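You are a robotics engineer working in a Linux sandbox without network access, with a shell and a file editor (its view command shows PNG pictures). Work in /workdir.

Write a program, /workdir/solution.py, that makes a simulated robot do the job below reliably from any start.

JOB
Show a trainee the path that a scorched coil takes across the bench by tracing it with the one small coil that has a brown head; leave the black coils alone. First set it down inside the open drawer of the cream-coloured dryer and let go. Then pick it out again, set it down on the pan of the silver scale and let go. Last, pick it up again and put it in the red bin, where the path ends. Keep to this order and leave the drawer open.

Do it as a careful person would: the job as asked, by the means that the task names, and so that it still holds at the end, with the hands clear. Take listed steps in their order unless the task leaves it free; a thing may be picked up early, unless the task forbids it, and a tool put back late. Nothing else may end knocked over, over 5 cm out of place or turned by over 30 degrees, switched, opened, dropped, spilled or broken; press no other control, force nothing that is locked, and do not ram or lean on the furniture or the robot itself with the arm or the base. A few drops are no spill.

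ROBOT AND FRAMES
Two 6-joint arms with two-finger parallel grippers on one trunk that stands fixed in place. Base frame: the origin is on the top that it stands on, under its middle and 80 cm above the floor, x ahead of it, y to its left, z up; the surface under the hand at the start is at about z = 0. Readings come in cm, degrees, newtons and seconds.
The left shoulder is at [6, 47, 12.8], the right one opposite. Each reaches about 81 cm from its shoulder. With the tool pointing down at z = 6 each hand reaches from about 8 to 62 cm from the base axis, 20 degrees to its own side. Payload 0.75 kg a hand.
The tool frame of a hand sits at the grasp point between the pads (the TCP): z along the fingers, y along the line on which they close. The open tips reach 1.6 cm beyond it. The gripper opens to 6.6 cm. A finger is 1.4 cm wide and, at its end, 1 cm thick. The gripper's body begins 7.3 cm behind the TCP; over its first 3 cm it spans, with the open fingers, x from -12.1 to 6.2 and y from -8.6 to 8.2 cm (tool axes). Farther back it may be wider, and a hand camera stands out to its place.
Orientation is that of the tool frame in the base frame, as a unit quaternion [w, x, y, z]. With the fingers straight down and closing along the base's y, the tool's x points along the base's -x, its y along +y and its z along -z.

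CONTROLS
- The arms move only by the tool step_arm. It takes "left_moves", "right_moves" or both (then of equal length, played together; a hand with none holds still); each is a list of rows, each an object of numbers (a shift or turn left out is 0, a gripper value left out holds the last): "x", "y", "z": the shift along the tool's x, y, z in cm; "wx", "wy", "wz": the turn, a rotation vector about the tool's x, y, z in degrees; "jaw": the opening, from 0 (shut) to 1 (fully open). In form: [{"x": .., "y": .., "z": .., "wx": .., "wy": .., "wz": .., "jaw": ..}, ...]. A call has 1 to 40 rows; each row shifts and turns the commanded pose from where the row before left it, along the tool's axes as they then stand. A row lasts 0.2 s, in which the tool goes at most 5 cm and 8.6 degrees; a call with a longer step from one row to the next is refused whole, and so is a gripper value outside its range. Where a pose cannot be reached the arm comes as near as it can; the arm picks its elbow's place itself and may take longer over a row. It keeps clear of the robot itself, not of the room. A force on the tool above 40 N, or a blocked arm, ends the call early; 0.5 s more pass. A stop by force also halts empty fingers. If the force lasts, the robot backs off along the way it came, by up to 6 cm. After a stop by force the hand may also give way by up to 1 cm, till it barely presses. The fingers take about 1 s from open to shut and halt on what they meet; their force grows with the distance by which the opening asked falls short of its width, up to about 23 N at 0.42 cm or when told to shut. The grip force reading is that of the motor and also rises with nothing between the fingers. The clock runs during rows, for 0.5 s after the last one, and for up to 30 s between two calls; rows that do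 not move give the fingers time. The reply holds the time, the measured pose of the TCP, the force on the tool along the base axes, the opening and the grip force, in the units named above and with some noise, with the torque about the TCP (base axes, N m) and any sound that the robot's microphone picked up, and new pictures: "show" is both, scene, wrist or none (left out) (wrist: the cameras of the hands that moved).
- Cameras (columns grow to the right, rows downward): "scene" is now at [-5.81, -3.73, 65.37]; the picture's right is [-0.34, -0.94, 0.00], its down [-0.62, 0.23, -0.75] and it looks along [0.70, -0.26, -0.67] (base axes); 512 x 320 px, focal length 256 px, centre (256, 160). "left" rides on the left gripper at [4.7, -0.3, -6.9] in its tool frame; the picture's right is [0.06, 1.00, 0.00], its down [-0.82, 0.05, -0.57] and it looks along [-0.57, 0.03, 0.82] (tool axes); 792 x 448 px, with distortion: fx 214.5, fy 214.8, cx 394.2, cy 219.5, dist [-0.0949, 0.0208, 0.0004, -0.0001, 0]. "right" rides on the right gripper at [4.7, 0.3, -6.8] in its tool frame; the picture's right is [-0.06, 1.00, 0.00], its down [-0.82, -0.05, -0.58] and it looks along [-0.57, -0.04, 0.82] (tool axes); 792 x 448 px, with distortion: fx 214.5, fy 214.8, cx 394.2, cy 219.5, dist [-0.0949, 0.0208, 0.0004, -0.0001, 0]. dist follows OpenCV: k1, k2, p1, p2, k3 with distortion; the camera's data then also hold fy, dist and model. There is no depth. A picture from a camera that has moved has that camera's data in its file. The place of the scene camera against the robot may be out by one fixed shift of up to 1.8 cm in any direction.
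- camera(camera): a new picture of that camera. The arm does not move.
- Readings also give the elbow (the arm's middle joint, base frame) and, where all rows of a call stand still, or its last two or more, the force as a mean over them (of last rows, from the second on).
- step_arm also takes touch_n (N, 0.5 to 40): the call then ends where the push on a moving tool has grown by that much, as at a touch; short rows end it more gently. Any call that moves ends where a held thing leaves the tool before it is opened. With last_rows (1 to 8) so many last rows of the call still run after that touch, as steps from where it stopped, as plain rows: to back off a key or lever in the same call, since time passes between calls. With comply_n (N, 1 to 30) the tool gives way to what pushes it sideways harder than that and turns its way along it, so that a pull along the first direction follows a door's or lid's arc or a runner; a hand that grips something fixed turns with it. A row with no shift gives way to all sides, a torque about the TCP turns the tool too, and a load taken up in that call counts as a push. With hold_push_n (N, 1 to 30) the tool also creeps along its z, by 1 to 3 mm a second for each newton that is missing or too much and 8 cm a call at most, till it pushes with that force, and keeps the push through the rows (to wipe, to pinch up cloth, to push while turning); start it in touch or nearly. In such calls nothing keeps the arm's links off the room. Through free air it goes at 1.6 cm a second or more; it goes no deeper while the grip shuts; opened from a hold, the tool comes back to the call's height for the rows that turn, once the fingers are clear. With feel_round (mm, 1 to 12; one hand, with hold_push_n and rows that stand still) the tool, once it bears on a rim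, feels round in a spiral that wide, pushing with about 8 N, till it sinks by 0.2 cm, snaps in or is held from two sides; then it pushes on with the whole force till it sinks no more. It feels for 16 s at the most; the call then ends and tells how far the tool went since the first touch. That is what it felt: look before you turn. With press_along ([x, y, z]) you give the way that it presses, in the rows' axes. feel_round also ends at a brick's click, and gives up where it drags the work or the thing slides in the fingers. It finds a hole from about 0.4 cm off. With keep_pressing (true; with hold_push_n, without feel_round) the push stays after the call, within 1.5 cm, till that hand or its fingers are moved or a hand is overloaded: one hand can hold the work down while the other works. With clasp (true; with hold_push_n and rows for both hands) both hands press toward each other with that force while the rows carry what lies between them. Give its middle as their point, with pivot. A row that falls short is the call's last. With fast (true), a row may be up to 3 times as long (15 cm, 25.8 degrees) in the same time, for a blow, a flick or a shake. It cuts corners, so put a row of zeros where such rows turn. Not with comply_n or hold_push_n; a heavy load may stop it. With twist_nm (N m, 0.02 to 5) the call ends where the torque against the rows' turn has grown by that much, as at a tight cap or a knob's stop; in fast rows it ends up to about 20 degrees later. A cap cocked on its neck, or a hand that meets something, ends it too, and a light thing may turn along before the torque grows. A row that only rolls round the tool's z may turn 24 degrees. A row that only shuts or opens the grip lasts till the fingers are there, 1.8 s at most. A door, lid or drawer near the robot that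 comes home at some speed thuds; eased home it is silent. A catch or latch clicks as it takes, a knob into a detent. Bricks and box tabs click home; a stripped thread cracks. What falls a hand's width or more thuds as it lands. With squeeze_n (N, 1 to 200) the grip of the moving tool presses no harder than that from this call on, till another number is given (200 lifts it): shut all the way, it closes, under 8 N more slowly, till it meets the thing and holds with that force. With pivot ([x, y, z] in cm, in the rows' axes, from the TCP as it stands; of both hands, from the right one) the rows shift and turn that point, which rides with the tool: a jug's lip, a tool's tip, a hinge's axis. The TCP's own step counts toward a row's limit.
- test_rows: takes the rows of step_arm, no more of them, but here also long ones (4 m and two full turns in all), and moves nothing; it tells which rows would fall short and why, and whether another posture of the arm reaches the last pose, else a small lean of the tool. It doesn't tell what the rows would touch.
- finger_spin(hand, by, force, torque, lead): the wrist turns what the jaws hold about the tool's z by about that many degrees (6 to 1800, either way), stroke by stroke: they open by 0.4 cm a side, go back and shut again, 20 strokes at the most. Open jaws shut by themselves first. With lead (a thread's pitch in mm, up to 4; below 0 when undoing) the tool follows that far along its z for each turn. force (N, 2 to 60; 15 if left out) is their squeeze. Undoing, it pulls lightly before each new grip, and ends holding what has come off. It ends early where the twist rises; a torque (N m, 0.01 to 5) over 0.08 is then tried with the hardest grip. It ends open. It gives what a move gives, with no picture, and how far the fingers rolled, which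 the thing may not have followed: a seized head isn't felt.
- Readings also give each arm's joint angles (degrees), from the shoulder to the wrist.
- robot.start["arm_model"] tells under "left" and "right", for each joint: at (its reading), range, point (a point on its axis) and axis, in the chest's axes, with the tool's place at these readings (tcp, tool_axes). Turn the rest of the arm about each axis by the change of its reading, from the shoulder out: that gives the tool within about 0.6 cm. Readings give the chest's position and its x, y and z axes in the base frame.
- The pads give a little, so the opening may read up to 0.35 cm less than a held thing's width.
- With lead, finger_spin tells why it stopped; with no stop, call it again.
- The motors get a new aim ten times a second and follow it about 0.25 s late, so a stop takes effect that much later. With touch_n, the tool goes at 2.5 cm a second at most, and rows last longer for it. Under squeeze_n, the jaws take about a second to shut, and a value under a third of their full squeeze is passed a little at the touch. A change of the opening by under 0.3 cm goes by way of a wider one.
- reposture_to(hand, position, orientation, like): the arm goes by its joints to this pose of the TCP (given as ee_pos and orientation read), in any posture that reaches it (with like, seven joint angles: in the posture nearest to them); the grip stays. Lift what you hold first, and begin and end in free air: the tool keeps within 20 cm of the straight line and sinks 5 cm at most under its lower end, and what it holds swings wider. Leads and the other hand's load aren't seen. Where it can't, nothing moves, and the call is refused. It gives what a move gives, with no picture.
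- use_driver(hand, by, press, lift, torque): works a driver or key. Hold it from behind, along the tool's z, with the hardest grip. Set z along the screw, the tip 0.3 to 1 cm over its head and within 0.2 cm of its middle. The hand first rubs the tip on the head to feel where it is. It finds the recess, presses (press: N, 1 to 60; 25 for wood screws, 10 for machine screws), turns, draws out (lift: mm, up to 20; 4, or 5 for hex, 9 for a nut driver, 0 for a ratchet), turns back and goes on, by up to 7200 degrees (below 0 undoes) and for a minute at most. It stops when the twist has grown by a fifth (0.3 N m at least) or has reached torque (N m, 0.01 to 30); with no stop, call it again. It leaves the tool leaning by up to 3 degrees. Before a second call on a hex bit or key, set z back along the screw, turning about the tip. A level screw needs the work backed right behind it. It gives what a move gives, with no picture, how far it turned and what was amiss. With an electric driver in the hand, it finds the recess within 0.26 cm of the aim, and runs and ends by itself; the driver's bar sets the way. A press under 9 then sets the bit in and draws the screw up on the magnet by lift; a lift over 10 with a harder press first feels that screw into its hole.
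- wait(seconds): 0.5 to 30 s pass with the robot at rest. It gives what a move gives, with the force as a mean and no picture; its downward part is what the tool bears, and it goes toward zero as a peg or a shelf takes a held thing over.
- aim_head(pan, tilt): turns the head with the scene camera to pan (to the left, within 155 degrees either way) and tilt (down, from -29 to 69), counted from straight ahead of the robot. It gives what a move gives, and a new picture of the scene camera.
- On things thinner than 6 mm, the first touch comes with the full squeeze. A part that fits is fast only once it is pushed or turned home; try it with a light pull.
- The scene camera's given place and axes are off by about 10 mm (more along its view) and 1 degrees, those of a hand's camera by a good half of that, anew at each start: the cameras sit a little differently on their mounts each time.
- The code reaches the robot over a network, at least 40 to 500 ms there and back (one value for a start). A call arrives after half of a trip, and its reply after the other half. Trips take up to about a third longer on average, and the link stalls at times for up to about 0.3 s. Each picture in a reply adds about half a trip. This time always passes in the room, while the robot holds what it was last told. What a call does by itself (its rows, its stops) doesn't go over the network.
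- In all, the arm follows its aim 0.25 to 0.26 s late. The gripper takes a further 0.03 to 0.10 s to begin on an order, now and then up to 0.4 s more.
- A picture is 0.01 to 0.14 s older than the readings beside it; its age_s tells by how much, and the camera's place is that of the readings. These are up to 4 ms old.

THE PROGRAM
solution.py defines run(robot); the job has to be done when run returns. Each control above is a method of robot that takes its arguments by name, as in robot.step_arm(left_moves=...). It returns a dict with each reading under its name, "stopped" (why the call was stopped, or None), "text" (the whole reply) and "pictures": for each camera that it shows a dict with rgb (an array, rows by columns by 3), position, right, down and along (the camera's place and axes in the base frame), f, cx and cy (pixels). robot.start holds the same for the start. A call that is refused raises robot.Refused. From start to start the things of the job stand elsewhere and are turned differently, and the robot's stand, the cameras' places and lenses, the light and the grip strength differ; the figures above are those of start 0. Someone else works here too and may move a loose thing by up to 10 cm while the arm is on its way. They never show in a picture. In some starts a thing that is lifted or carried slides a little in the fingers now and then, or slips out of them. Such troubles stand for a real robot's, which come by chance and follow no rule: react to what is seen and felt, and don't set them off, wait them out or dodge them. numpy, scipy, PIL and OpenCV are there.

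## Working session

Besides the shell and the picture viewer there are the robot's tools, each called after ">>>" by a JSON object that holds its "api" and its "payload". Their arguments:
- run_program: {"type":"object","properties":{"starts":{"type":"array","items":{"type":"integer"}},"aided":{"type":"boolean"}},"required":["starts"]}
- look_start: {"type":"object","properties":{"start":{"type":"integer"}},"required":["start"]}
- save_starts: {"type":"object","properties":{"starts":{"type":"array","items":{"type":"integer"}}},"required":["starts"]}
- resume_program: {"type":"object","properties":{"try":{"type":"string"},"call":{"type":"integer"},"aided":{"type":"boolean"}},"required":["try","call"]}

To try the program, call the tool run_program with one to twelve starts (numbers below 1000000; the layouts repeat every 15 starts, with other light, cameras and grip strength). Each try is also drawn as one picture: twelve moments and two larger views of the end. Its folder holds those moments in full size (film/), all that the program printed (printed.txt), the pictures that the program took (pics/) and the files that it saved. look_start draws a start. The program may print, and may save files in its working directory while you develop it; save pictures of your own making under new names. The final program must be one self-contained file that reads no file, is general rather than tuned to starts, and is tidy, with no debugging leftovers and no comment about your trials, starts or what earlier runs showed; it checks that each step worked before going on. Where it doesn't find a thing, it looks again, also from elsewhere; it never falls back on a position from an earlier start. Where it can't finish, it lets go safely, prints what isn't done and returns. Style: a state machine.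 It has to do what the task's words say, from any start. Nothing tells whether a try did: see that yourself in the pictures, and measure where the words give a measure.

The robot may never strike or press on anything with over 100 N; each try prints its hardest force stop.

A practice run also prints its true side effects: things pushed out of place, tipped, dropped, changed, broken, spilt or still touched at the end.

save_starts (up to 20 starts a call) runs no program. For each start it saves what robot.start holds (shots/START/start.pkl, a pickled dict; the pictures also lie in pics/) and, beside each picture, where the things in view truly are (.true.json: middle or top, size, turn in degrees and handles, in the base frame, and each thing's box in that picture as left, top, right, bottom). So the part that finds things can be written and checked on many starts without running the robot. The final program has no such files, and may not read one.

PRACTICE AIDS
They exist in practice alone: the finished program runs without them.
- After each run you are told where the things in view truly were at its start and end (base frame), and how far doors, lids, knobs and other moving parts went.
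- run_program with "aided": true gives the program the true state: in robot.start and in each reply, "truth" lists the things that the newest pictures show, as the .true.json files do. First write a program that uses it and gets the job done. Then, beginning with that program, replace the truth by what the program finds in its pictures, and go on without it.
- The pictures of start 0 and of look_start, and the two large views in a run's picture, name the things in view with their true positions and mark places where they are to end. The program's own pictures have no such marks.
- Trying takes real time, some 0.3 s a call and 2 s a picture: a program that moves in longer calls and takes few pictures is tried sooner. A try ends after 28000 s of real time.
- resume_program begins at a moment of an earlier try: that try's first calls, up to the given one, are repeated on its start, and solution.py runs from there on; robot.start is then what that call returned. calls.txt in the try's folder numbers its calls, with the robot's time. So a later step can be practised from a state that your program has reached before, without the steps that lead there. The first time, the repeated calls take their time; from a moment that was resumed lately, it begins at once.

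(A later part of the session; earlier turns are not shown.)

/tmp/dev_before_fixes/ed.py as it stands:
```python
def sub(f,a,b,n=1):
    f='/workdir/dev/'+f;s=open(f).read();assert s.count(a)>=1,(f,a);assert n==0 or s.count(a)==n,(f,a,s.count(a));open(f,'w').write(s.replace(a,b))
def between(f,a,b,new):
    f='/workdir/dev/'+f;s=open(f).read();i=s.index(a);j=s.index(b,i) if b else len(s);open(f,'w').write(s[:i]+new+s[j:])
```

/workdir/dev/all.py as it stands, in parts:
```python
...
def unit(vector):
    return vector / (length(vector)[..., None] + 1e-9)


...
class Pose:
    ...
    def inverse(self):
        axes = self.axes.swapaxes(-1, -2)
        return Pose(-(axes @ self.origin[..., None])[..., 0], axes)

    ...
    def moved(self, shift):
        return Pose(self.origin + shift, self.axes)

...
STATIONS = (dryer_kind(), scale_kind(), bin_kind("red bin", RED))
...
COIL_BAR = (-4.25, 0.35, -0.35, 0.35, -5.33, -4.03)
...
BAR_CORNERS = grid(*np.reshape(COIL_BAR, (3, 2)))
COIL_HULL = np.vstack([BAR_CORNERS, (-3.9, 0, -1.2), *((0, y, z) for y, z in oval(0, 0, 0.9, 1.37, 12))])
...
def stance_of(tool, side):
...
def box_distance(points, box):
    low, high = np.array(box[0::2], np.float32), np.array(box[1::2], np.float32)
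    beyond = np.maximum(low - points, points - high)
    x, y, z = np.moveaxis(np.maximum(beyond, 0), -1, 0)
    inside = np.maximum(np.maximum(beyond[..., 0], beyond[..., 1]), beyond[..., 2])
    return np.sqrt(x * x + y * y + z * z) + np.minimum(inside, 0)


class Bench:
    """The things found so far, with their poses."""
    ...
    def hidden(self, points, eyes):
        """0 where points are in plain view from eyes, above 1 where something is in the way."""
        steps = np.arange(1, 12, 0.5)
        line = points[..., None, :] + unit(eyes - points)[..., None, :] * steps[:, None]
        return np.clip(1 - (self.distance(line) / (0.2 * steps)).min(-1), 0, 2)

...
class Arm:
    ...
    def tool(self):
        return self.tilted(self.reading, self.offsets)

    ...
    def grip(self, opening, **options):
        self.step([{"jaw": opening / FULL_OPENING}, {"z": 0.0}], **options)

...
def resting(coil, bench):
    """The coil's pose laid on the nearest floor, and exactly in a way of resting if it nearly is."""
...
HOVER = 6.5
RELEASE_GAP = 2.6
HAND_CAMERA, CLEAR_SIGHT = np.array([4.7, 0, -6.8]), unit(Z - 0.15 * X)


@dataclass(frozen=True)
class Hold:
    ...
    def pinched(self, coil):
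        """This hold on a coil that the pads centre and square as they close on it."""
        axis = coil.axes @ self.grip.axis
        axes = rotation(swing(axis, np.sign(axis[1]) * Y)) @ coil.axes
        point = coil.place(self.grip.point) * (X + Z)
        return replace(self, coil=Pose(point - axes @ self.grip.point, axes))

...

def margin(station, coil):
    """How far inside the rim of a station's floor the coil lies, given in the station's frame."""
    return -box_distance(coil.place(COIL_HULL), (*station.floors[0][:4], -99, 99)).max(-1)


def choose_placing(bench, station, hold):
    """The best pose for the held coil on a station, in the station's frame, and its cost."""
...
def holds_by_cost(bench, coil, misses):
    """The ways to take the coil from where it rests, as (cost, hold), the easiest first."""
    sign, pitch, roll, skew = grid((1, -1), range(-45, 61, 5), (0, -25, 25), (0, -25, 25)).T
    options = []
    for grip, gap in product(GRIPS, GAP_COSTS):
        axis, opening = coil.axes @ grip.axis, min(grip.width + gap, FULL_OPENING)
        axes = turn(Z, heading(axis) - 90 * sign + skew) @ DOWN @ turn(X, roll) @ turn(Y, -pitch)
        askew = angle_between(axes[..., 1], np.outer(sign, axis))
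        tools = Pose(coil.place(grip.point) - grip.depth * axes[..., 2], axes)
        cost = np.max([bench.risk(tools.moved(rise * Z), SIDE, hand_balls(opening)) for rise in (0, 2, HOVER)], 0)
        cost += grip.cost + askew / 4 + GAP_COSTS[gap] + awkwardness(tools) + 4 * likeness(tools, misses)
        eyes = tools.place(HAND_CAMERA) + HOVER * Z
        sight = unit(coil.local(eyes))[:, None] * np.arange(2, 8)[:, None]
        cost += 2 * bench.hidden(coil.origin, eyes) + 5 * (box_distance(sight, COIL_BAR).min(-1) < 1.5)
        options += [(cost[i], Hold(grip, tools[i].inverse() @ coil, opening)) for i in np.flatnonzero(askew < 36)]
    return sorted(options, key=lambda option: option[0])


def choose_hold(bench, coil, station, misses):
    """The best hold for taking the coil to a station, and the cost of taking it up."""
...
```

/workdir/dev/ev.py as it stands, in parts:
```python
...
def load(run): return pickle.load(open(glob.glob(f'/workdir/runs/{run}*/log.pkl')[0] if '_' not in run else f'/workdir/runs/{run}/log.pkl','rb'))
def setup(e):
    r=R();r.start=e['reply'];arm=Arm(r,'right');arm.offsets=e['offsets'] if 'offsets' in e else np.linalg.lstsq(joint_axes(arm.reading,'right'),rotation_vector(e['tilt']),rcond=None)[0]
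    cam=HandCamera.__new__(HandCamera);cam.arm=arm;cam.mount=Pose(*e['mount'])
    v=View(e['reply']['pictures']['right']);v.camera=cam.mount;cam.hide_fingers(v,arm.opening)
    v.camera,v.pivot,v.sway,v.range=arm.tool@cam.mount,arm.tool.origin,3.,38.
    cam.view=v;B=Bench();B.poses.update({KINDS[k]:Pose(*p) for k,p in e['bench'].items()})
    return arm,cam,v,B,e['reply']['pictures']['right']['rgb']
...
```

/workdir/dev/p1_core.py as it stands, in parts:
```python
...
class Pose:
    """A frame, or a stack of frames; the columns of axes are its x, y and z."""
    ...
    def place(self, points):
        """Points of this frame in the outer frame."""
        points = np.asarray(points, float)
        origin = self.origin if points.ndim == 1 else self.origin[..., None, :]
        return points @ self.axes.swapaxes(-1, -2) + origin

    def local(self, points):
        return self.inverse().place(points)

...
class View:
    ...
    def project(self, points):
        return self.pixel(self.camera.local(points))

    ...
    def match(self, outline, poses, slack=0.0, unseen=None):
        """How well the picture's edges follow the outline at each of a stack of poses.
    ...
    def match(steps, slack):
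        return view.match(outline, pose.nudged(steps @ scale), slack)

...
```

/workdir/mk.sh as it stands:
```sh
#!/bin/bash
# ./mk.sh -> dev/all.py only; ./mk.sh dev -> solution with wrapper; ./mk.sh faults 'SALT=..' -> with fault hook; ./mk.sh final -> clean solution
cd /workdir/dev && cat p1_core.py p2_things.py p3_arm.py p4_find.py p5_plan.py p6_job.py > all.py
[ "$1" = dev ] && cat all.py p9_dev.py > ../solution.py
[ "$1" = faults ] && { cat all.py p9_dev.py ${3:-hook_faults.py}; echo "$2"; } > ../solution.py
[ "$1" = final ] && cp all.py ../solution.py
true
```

View /workdir/pics/sheet.png

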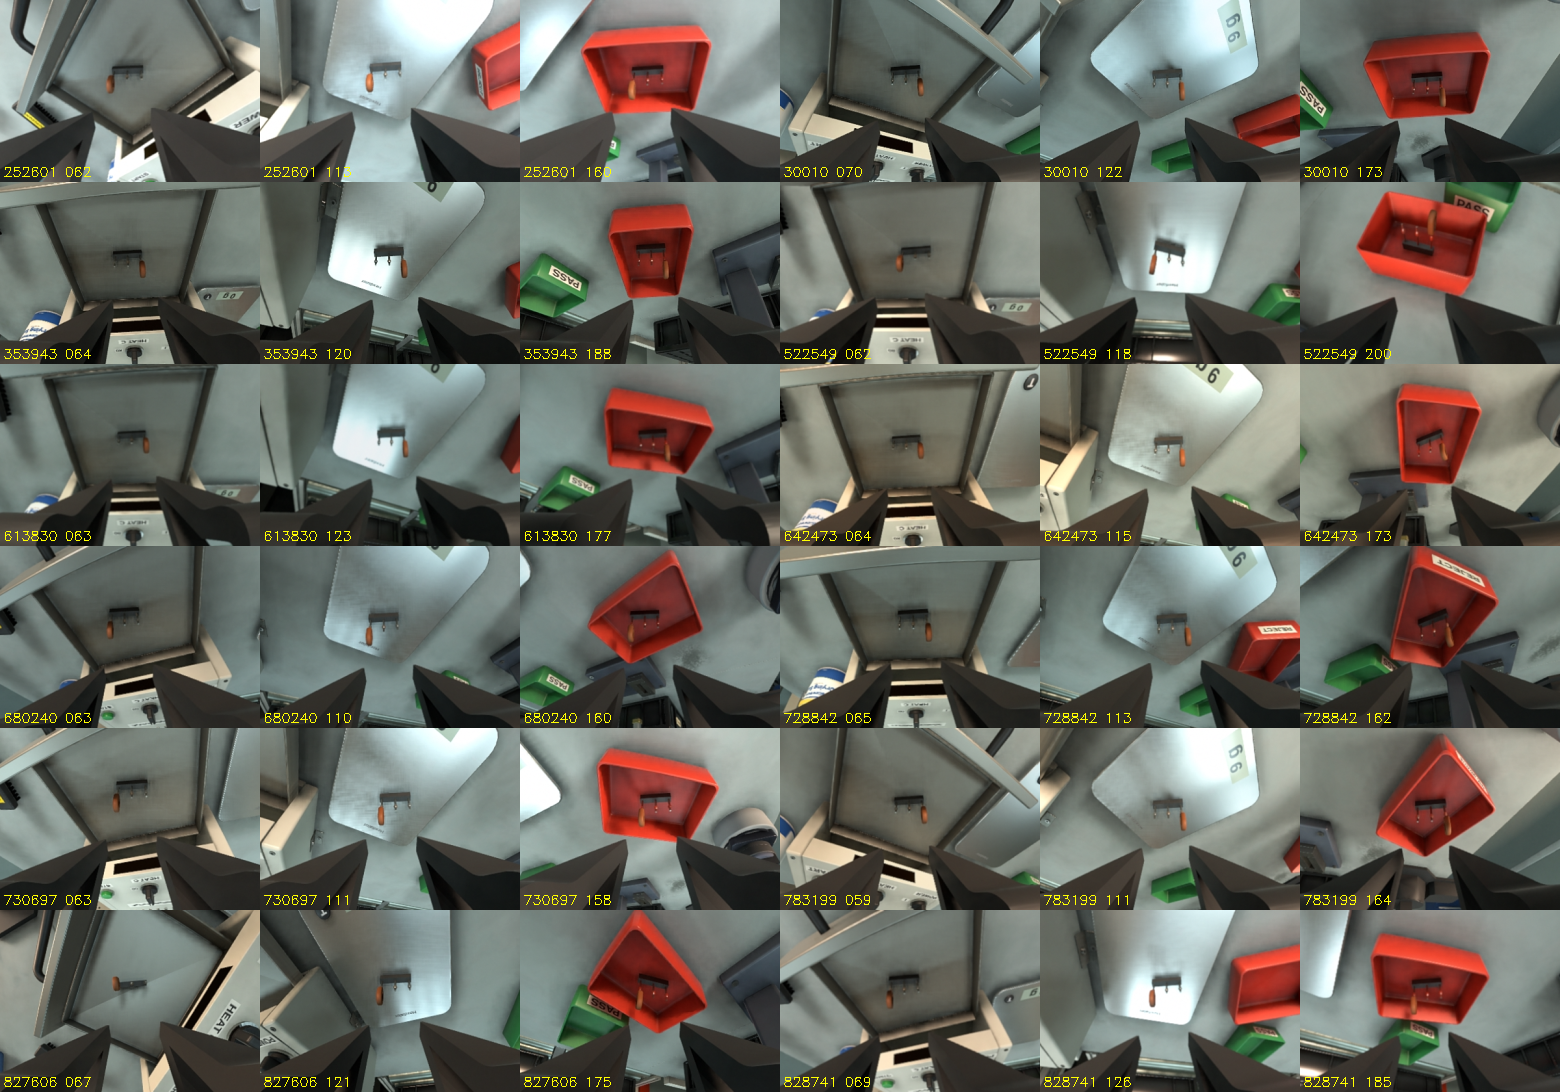

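View /workdir/pics/m2.png

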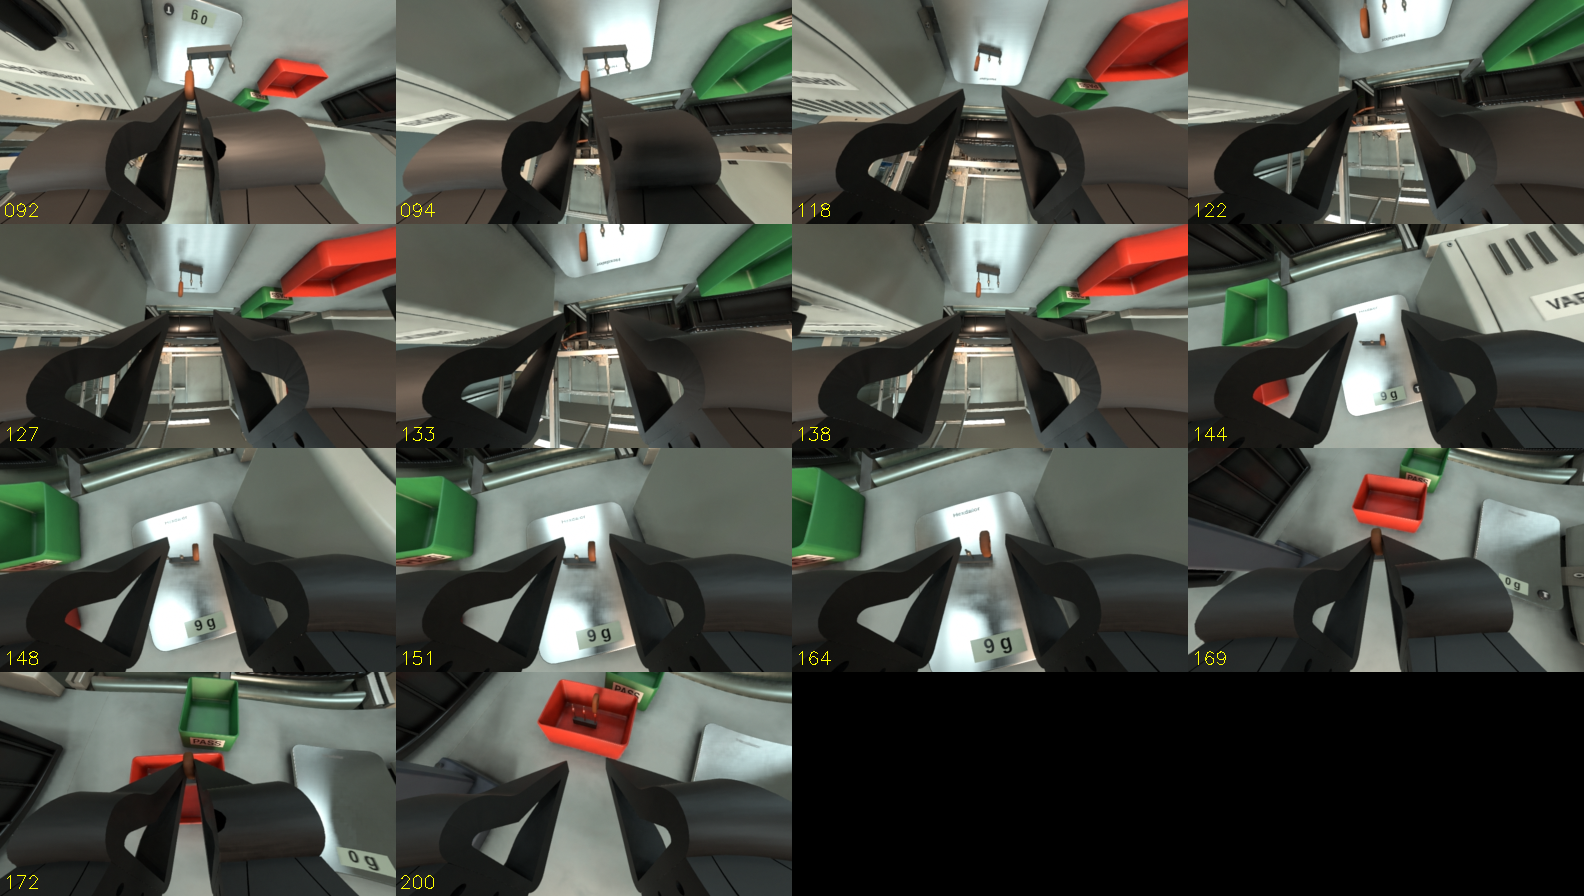

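```bash
cd /workdir && cat > dev/t60.py <<'E'
import pickle,re,sys,glob
sys.path.insert(0,'/workdir/dev')
from ev import *
# hover pictures: how far up the picture does the coil reach (tan of the angle from the tool's z), and the merit
out=[]
for d in sorted(glob.glob('/workdir/runs/01[36]_*')+glob.glob('/workdir/runs/020_*')):
    try: L=pickle.load(open(d+'/log.pkl','rb'))
    except Exception: continue
    T=open(d+'/trace.txt').read().split('\n');first=False
    for l in T:
        if l.startswith('=='): first=l.startswith('== approach');leg=l.split()[3]
        m=re.match(r'  search_coil #(\d+) (\S+)',l)
        if m and first:
            first=False;e=L['events'][int(m[1])];arm,cam,v,B,rgb=setup(e)
            coil=Pose(*e['known']);P=coil.place(COIL_HULL)
            s=arm.tool.local(P)-HAND_CAMERA
            out.append((round(float((s[:,0]/s[:,2]).max()),2),int(v.project(P)[:,1].min()),float(m[2]),d[-3:],leg))
for o in sorted(out)[::-1][:22]: print(o)
print(len(out))
E
python dev/t60.py
```

```text
Traceback (most recent call last):
  File "/workdir/dev/t60.py", line 17, in <module>
    out.append((round(float((s[:,0]/s[:,2]).max()),2),int(v.project(P)[:,1].min()),float(m[2]),d[-3:],leg))
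                                                                                   ~~~~~^^^^^^
ValueError: could not convert string to float: "['0.54']"
```

```bash
cd /workdir && sed -i "s/search_coil #(\\\\d+) (\\\\S+)/search_coil #(\\\\d+) \\\\D*([\\\\d.]+)/" dev/t60.py && grep -n "re.match" dev/t60.py && python dev/t60.py
```

```text
12:        m=re.match(r'  search_coil #(\d+) \D*([\d.]+)',l)
(0.38, -52, 36.8, '123', '1')
(0.38, -54, 36.8, '123', '1')
(0.36, -46, 36.8, '123', '1')
(0.35, -97, 0.51, '129', '1')
(0.29, -16, 0.34, '123', '1')
(0.28, -12, 0.44, '123', '0')
(0.24, 18, 61.5, '120', '2')
(0.22, -5, 0.54, '144', '2')
(0.19, 15, 0.6, '141', '2')
(0.19, 3, 0.49, '121', '2')
(0.16, 24, 0.56, '139', '2')
(0.16, 22, 0.57, '135', '2')
(0.14, 40, 0.59, '125', '2')
(0.12, 46, 0.58, '125', '2')
(0.12, 34, 0.57, '143', '2')
(0.09, 65, 61.5, '120', '2')
(0.09, 48, 0.67, '127', '1')
(0.09, 25, 0.63, '129', '1')
(0.08, 57, 0.58, '125', '1')
(0.07, 70, 0.44, '120', '2')
(0.07, 67, 0.62, '120', '1')
(0.07, 50, 0.64, '167', '2')
104
```

```bash
cd /workdir && cp dev/all.py dev/all_old.py && PYTHONPATH=dev python - <<'E'
from ed import *
sub('p5_plan.py','''HAND_CAMERA, CLEAR_SIGHT = np.array([4.7, 0, -6.8]), unit(Z - 0.15 * X)
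''','''HAND_CAMERA, CLEAR_SIGHT = np.array([4.7, 0, -6.8]), unit(Z - 0.15 * X)
PICTURE_TOP = 0.15        # x over z of the tool-frame sight lines near the top of the hand's picture
''')
sub('p5_plan.py','''        eyes = tools.place(HAND_CAMERA) + HOVER * Z
        sight = unit(coil.local(eyes))[:, None] * np.arange(2, 8)[:, None]
        cost += 2 * bench.hidden(coil.origin, eyes) + 5 * (box_distance(sight, COIL_BAR).min(-1) < 1.5)
''','''        cost += blindness(bench, coil, tools.moved(HOVER * Z))
''')
sub('p5_plan.py','''def margin(station, coil):''','''def blindness(bench, coil, tools):
    """A cost for tool poses from which the coil is hidden, hides its own head or leaves the picture."""
    eyes = tools.place(HAND_CAMERA)
    sight = unit(coil.local(eyes))[:, None] * np.arange(2, 8)[:, None]
    x, _, z = np.moveaxis(tools.local(coil.place(BAR_CORNERS)) - HAND_CAMERA, -1, 0)
    cut_off = np.clip(((x / np.maximum(z, 1)).max(-1) - PICTURE_TOP) / 0.1, 0, 1)
    return 2 * bench.hidden(coil.origin, eyes) + 5 * (box_distance(sight, COIL_BAR).min(-1) < 1.5) + 8 * cut_off


def margin(station, coil):''')
E
./mk.sh; cat > dev/t61.py <<'E'
import pickle,re,sys,glob
sys.path.insert(0,'/workdir/dev')
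import all as N, all_old as O, numpy as np
np.set_printoptions(precision=0,suppress=True,linewidth=170)
def pick(M,e,leg,dz):
    K={k.name:k for k in M.STATIONS+M.OBSTACLES}
    b=M.Bench();b.poses.update({K[n]:M.Pose(*q) for n,q in e['bench'].items() if n in K})
    c=M.resting(M.Pose(*e['known']).moved(dz),b)
    h,cost=M.choose_hold(b,c,M.STATIONS[leg],[]);T=c@h.coil.inverse()
    s=T.moved(6.5*M.Z).local(c.place(M.BAR_CORNERS))-M.HAND_CAMERA
    pc=M.choose_placing(b,M.STATIONS[leg],h.pinched(h.coil))[1]
    return f'w{h.grip.width} c{cost:.1f}>{pc:.1f} {M.stance_of(T,M.SIDE)[[1,3,4,5]]} top{(s[:,0]/s[:,2]).max():.2f}'
for d in sorted(glob.glob('/workdir/runs/016_*')):
    L=pickle.load(open(d+'/log.pkl','rb'));first=False
    for l in open(d+'/trace.txt'):
        if l.startswith('=='): first=l.startswith('== approach');leg=int(l.split()[3])
        m=re.match(r'  search_coil #(\d+)',l)
        if m and first:
            first=False;e=L['events'][int(m[1])]
            for dz in ([0,0,0],[1.5,0.6,0]):
                a,b=pick(O,e,leg,np.array(dz)),pick(N,e,leg,np.array(dz))
                if a!=b: print(d[-3:],leg,dz,a,' => ',b)
E
python dev/t61.py
```

```text
144 2 [0, 0, 0] w0.6 c0.4>1.0 [ 58. -22. -15. -37.] top0.20  =>  w0.6 c0.3>1.3 [ 58. -22. -13. -32.] top0.15
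144 2 [1.5, 0.6, 0] w0.6 c0.4>0.9 [ 59. -22. -17. -42.] top0.26  =>  w0.6 c0.4>1.3 [ 60. -22. -13. -32.] top0.15
```

```bash
cd /workdir && ./mk.sh final && python -c "import solution" && awk 'length>120' solution.py; md5sum solution.py; cp solution.py dev/final_v2.py; diff dev/final_v1.py solution.py
```

```text
6473c9a0a1af5005a1a2fc9eb2bbe12c  solution.py
929a930
> PICTURE_TOP = 0.15        # x over z of the tool-frame sight lines near the top of the hand's picture
972a974,982
> def blindness(bench, coil, tools):
>     """A cost for tool poses from which the coil is hidden, hides its own head or leaves the picture."""
>     eyes = tools.place(HAND_CAMERA)
>     sight = unit(coil.local(eyes))[:, None] * np.arange(2, 8)[:, None]
>     x, _, z = np.moveaxis(tools.local(coil.place(BAR_CORNERS)) - HAND_CAMERA, -1, 0)
>     cut_off = np.clip(((x / np.maximum(z, 1)).max(-1) - PICTURE_TOP) / 0.1, 0, 1)
>     return 2 * bench.hidden(coil.origin, eyes) + 5 * (box_distance(sight, COIL_BAR).min(-1) < 1.5) + 8 * cut_off
> 
> 
1004,1006c1014
<         eyes = tools.place(HAND_CAMERA) + HOVER * Z
<         sight = unit(coil.local(eyes))[:, None] * np.arange(2, 8)[:, None]
<         cost += 2 * bench.hidden(coil.origin, eyes) + 5 * (box_distance(sight, COIL_BAR).min(-1) < 1.5)
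---
>         cost += blindness(bench, coil, tools.moved(HOVER * Z))
```

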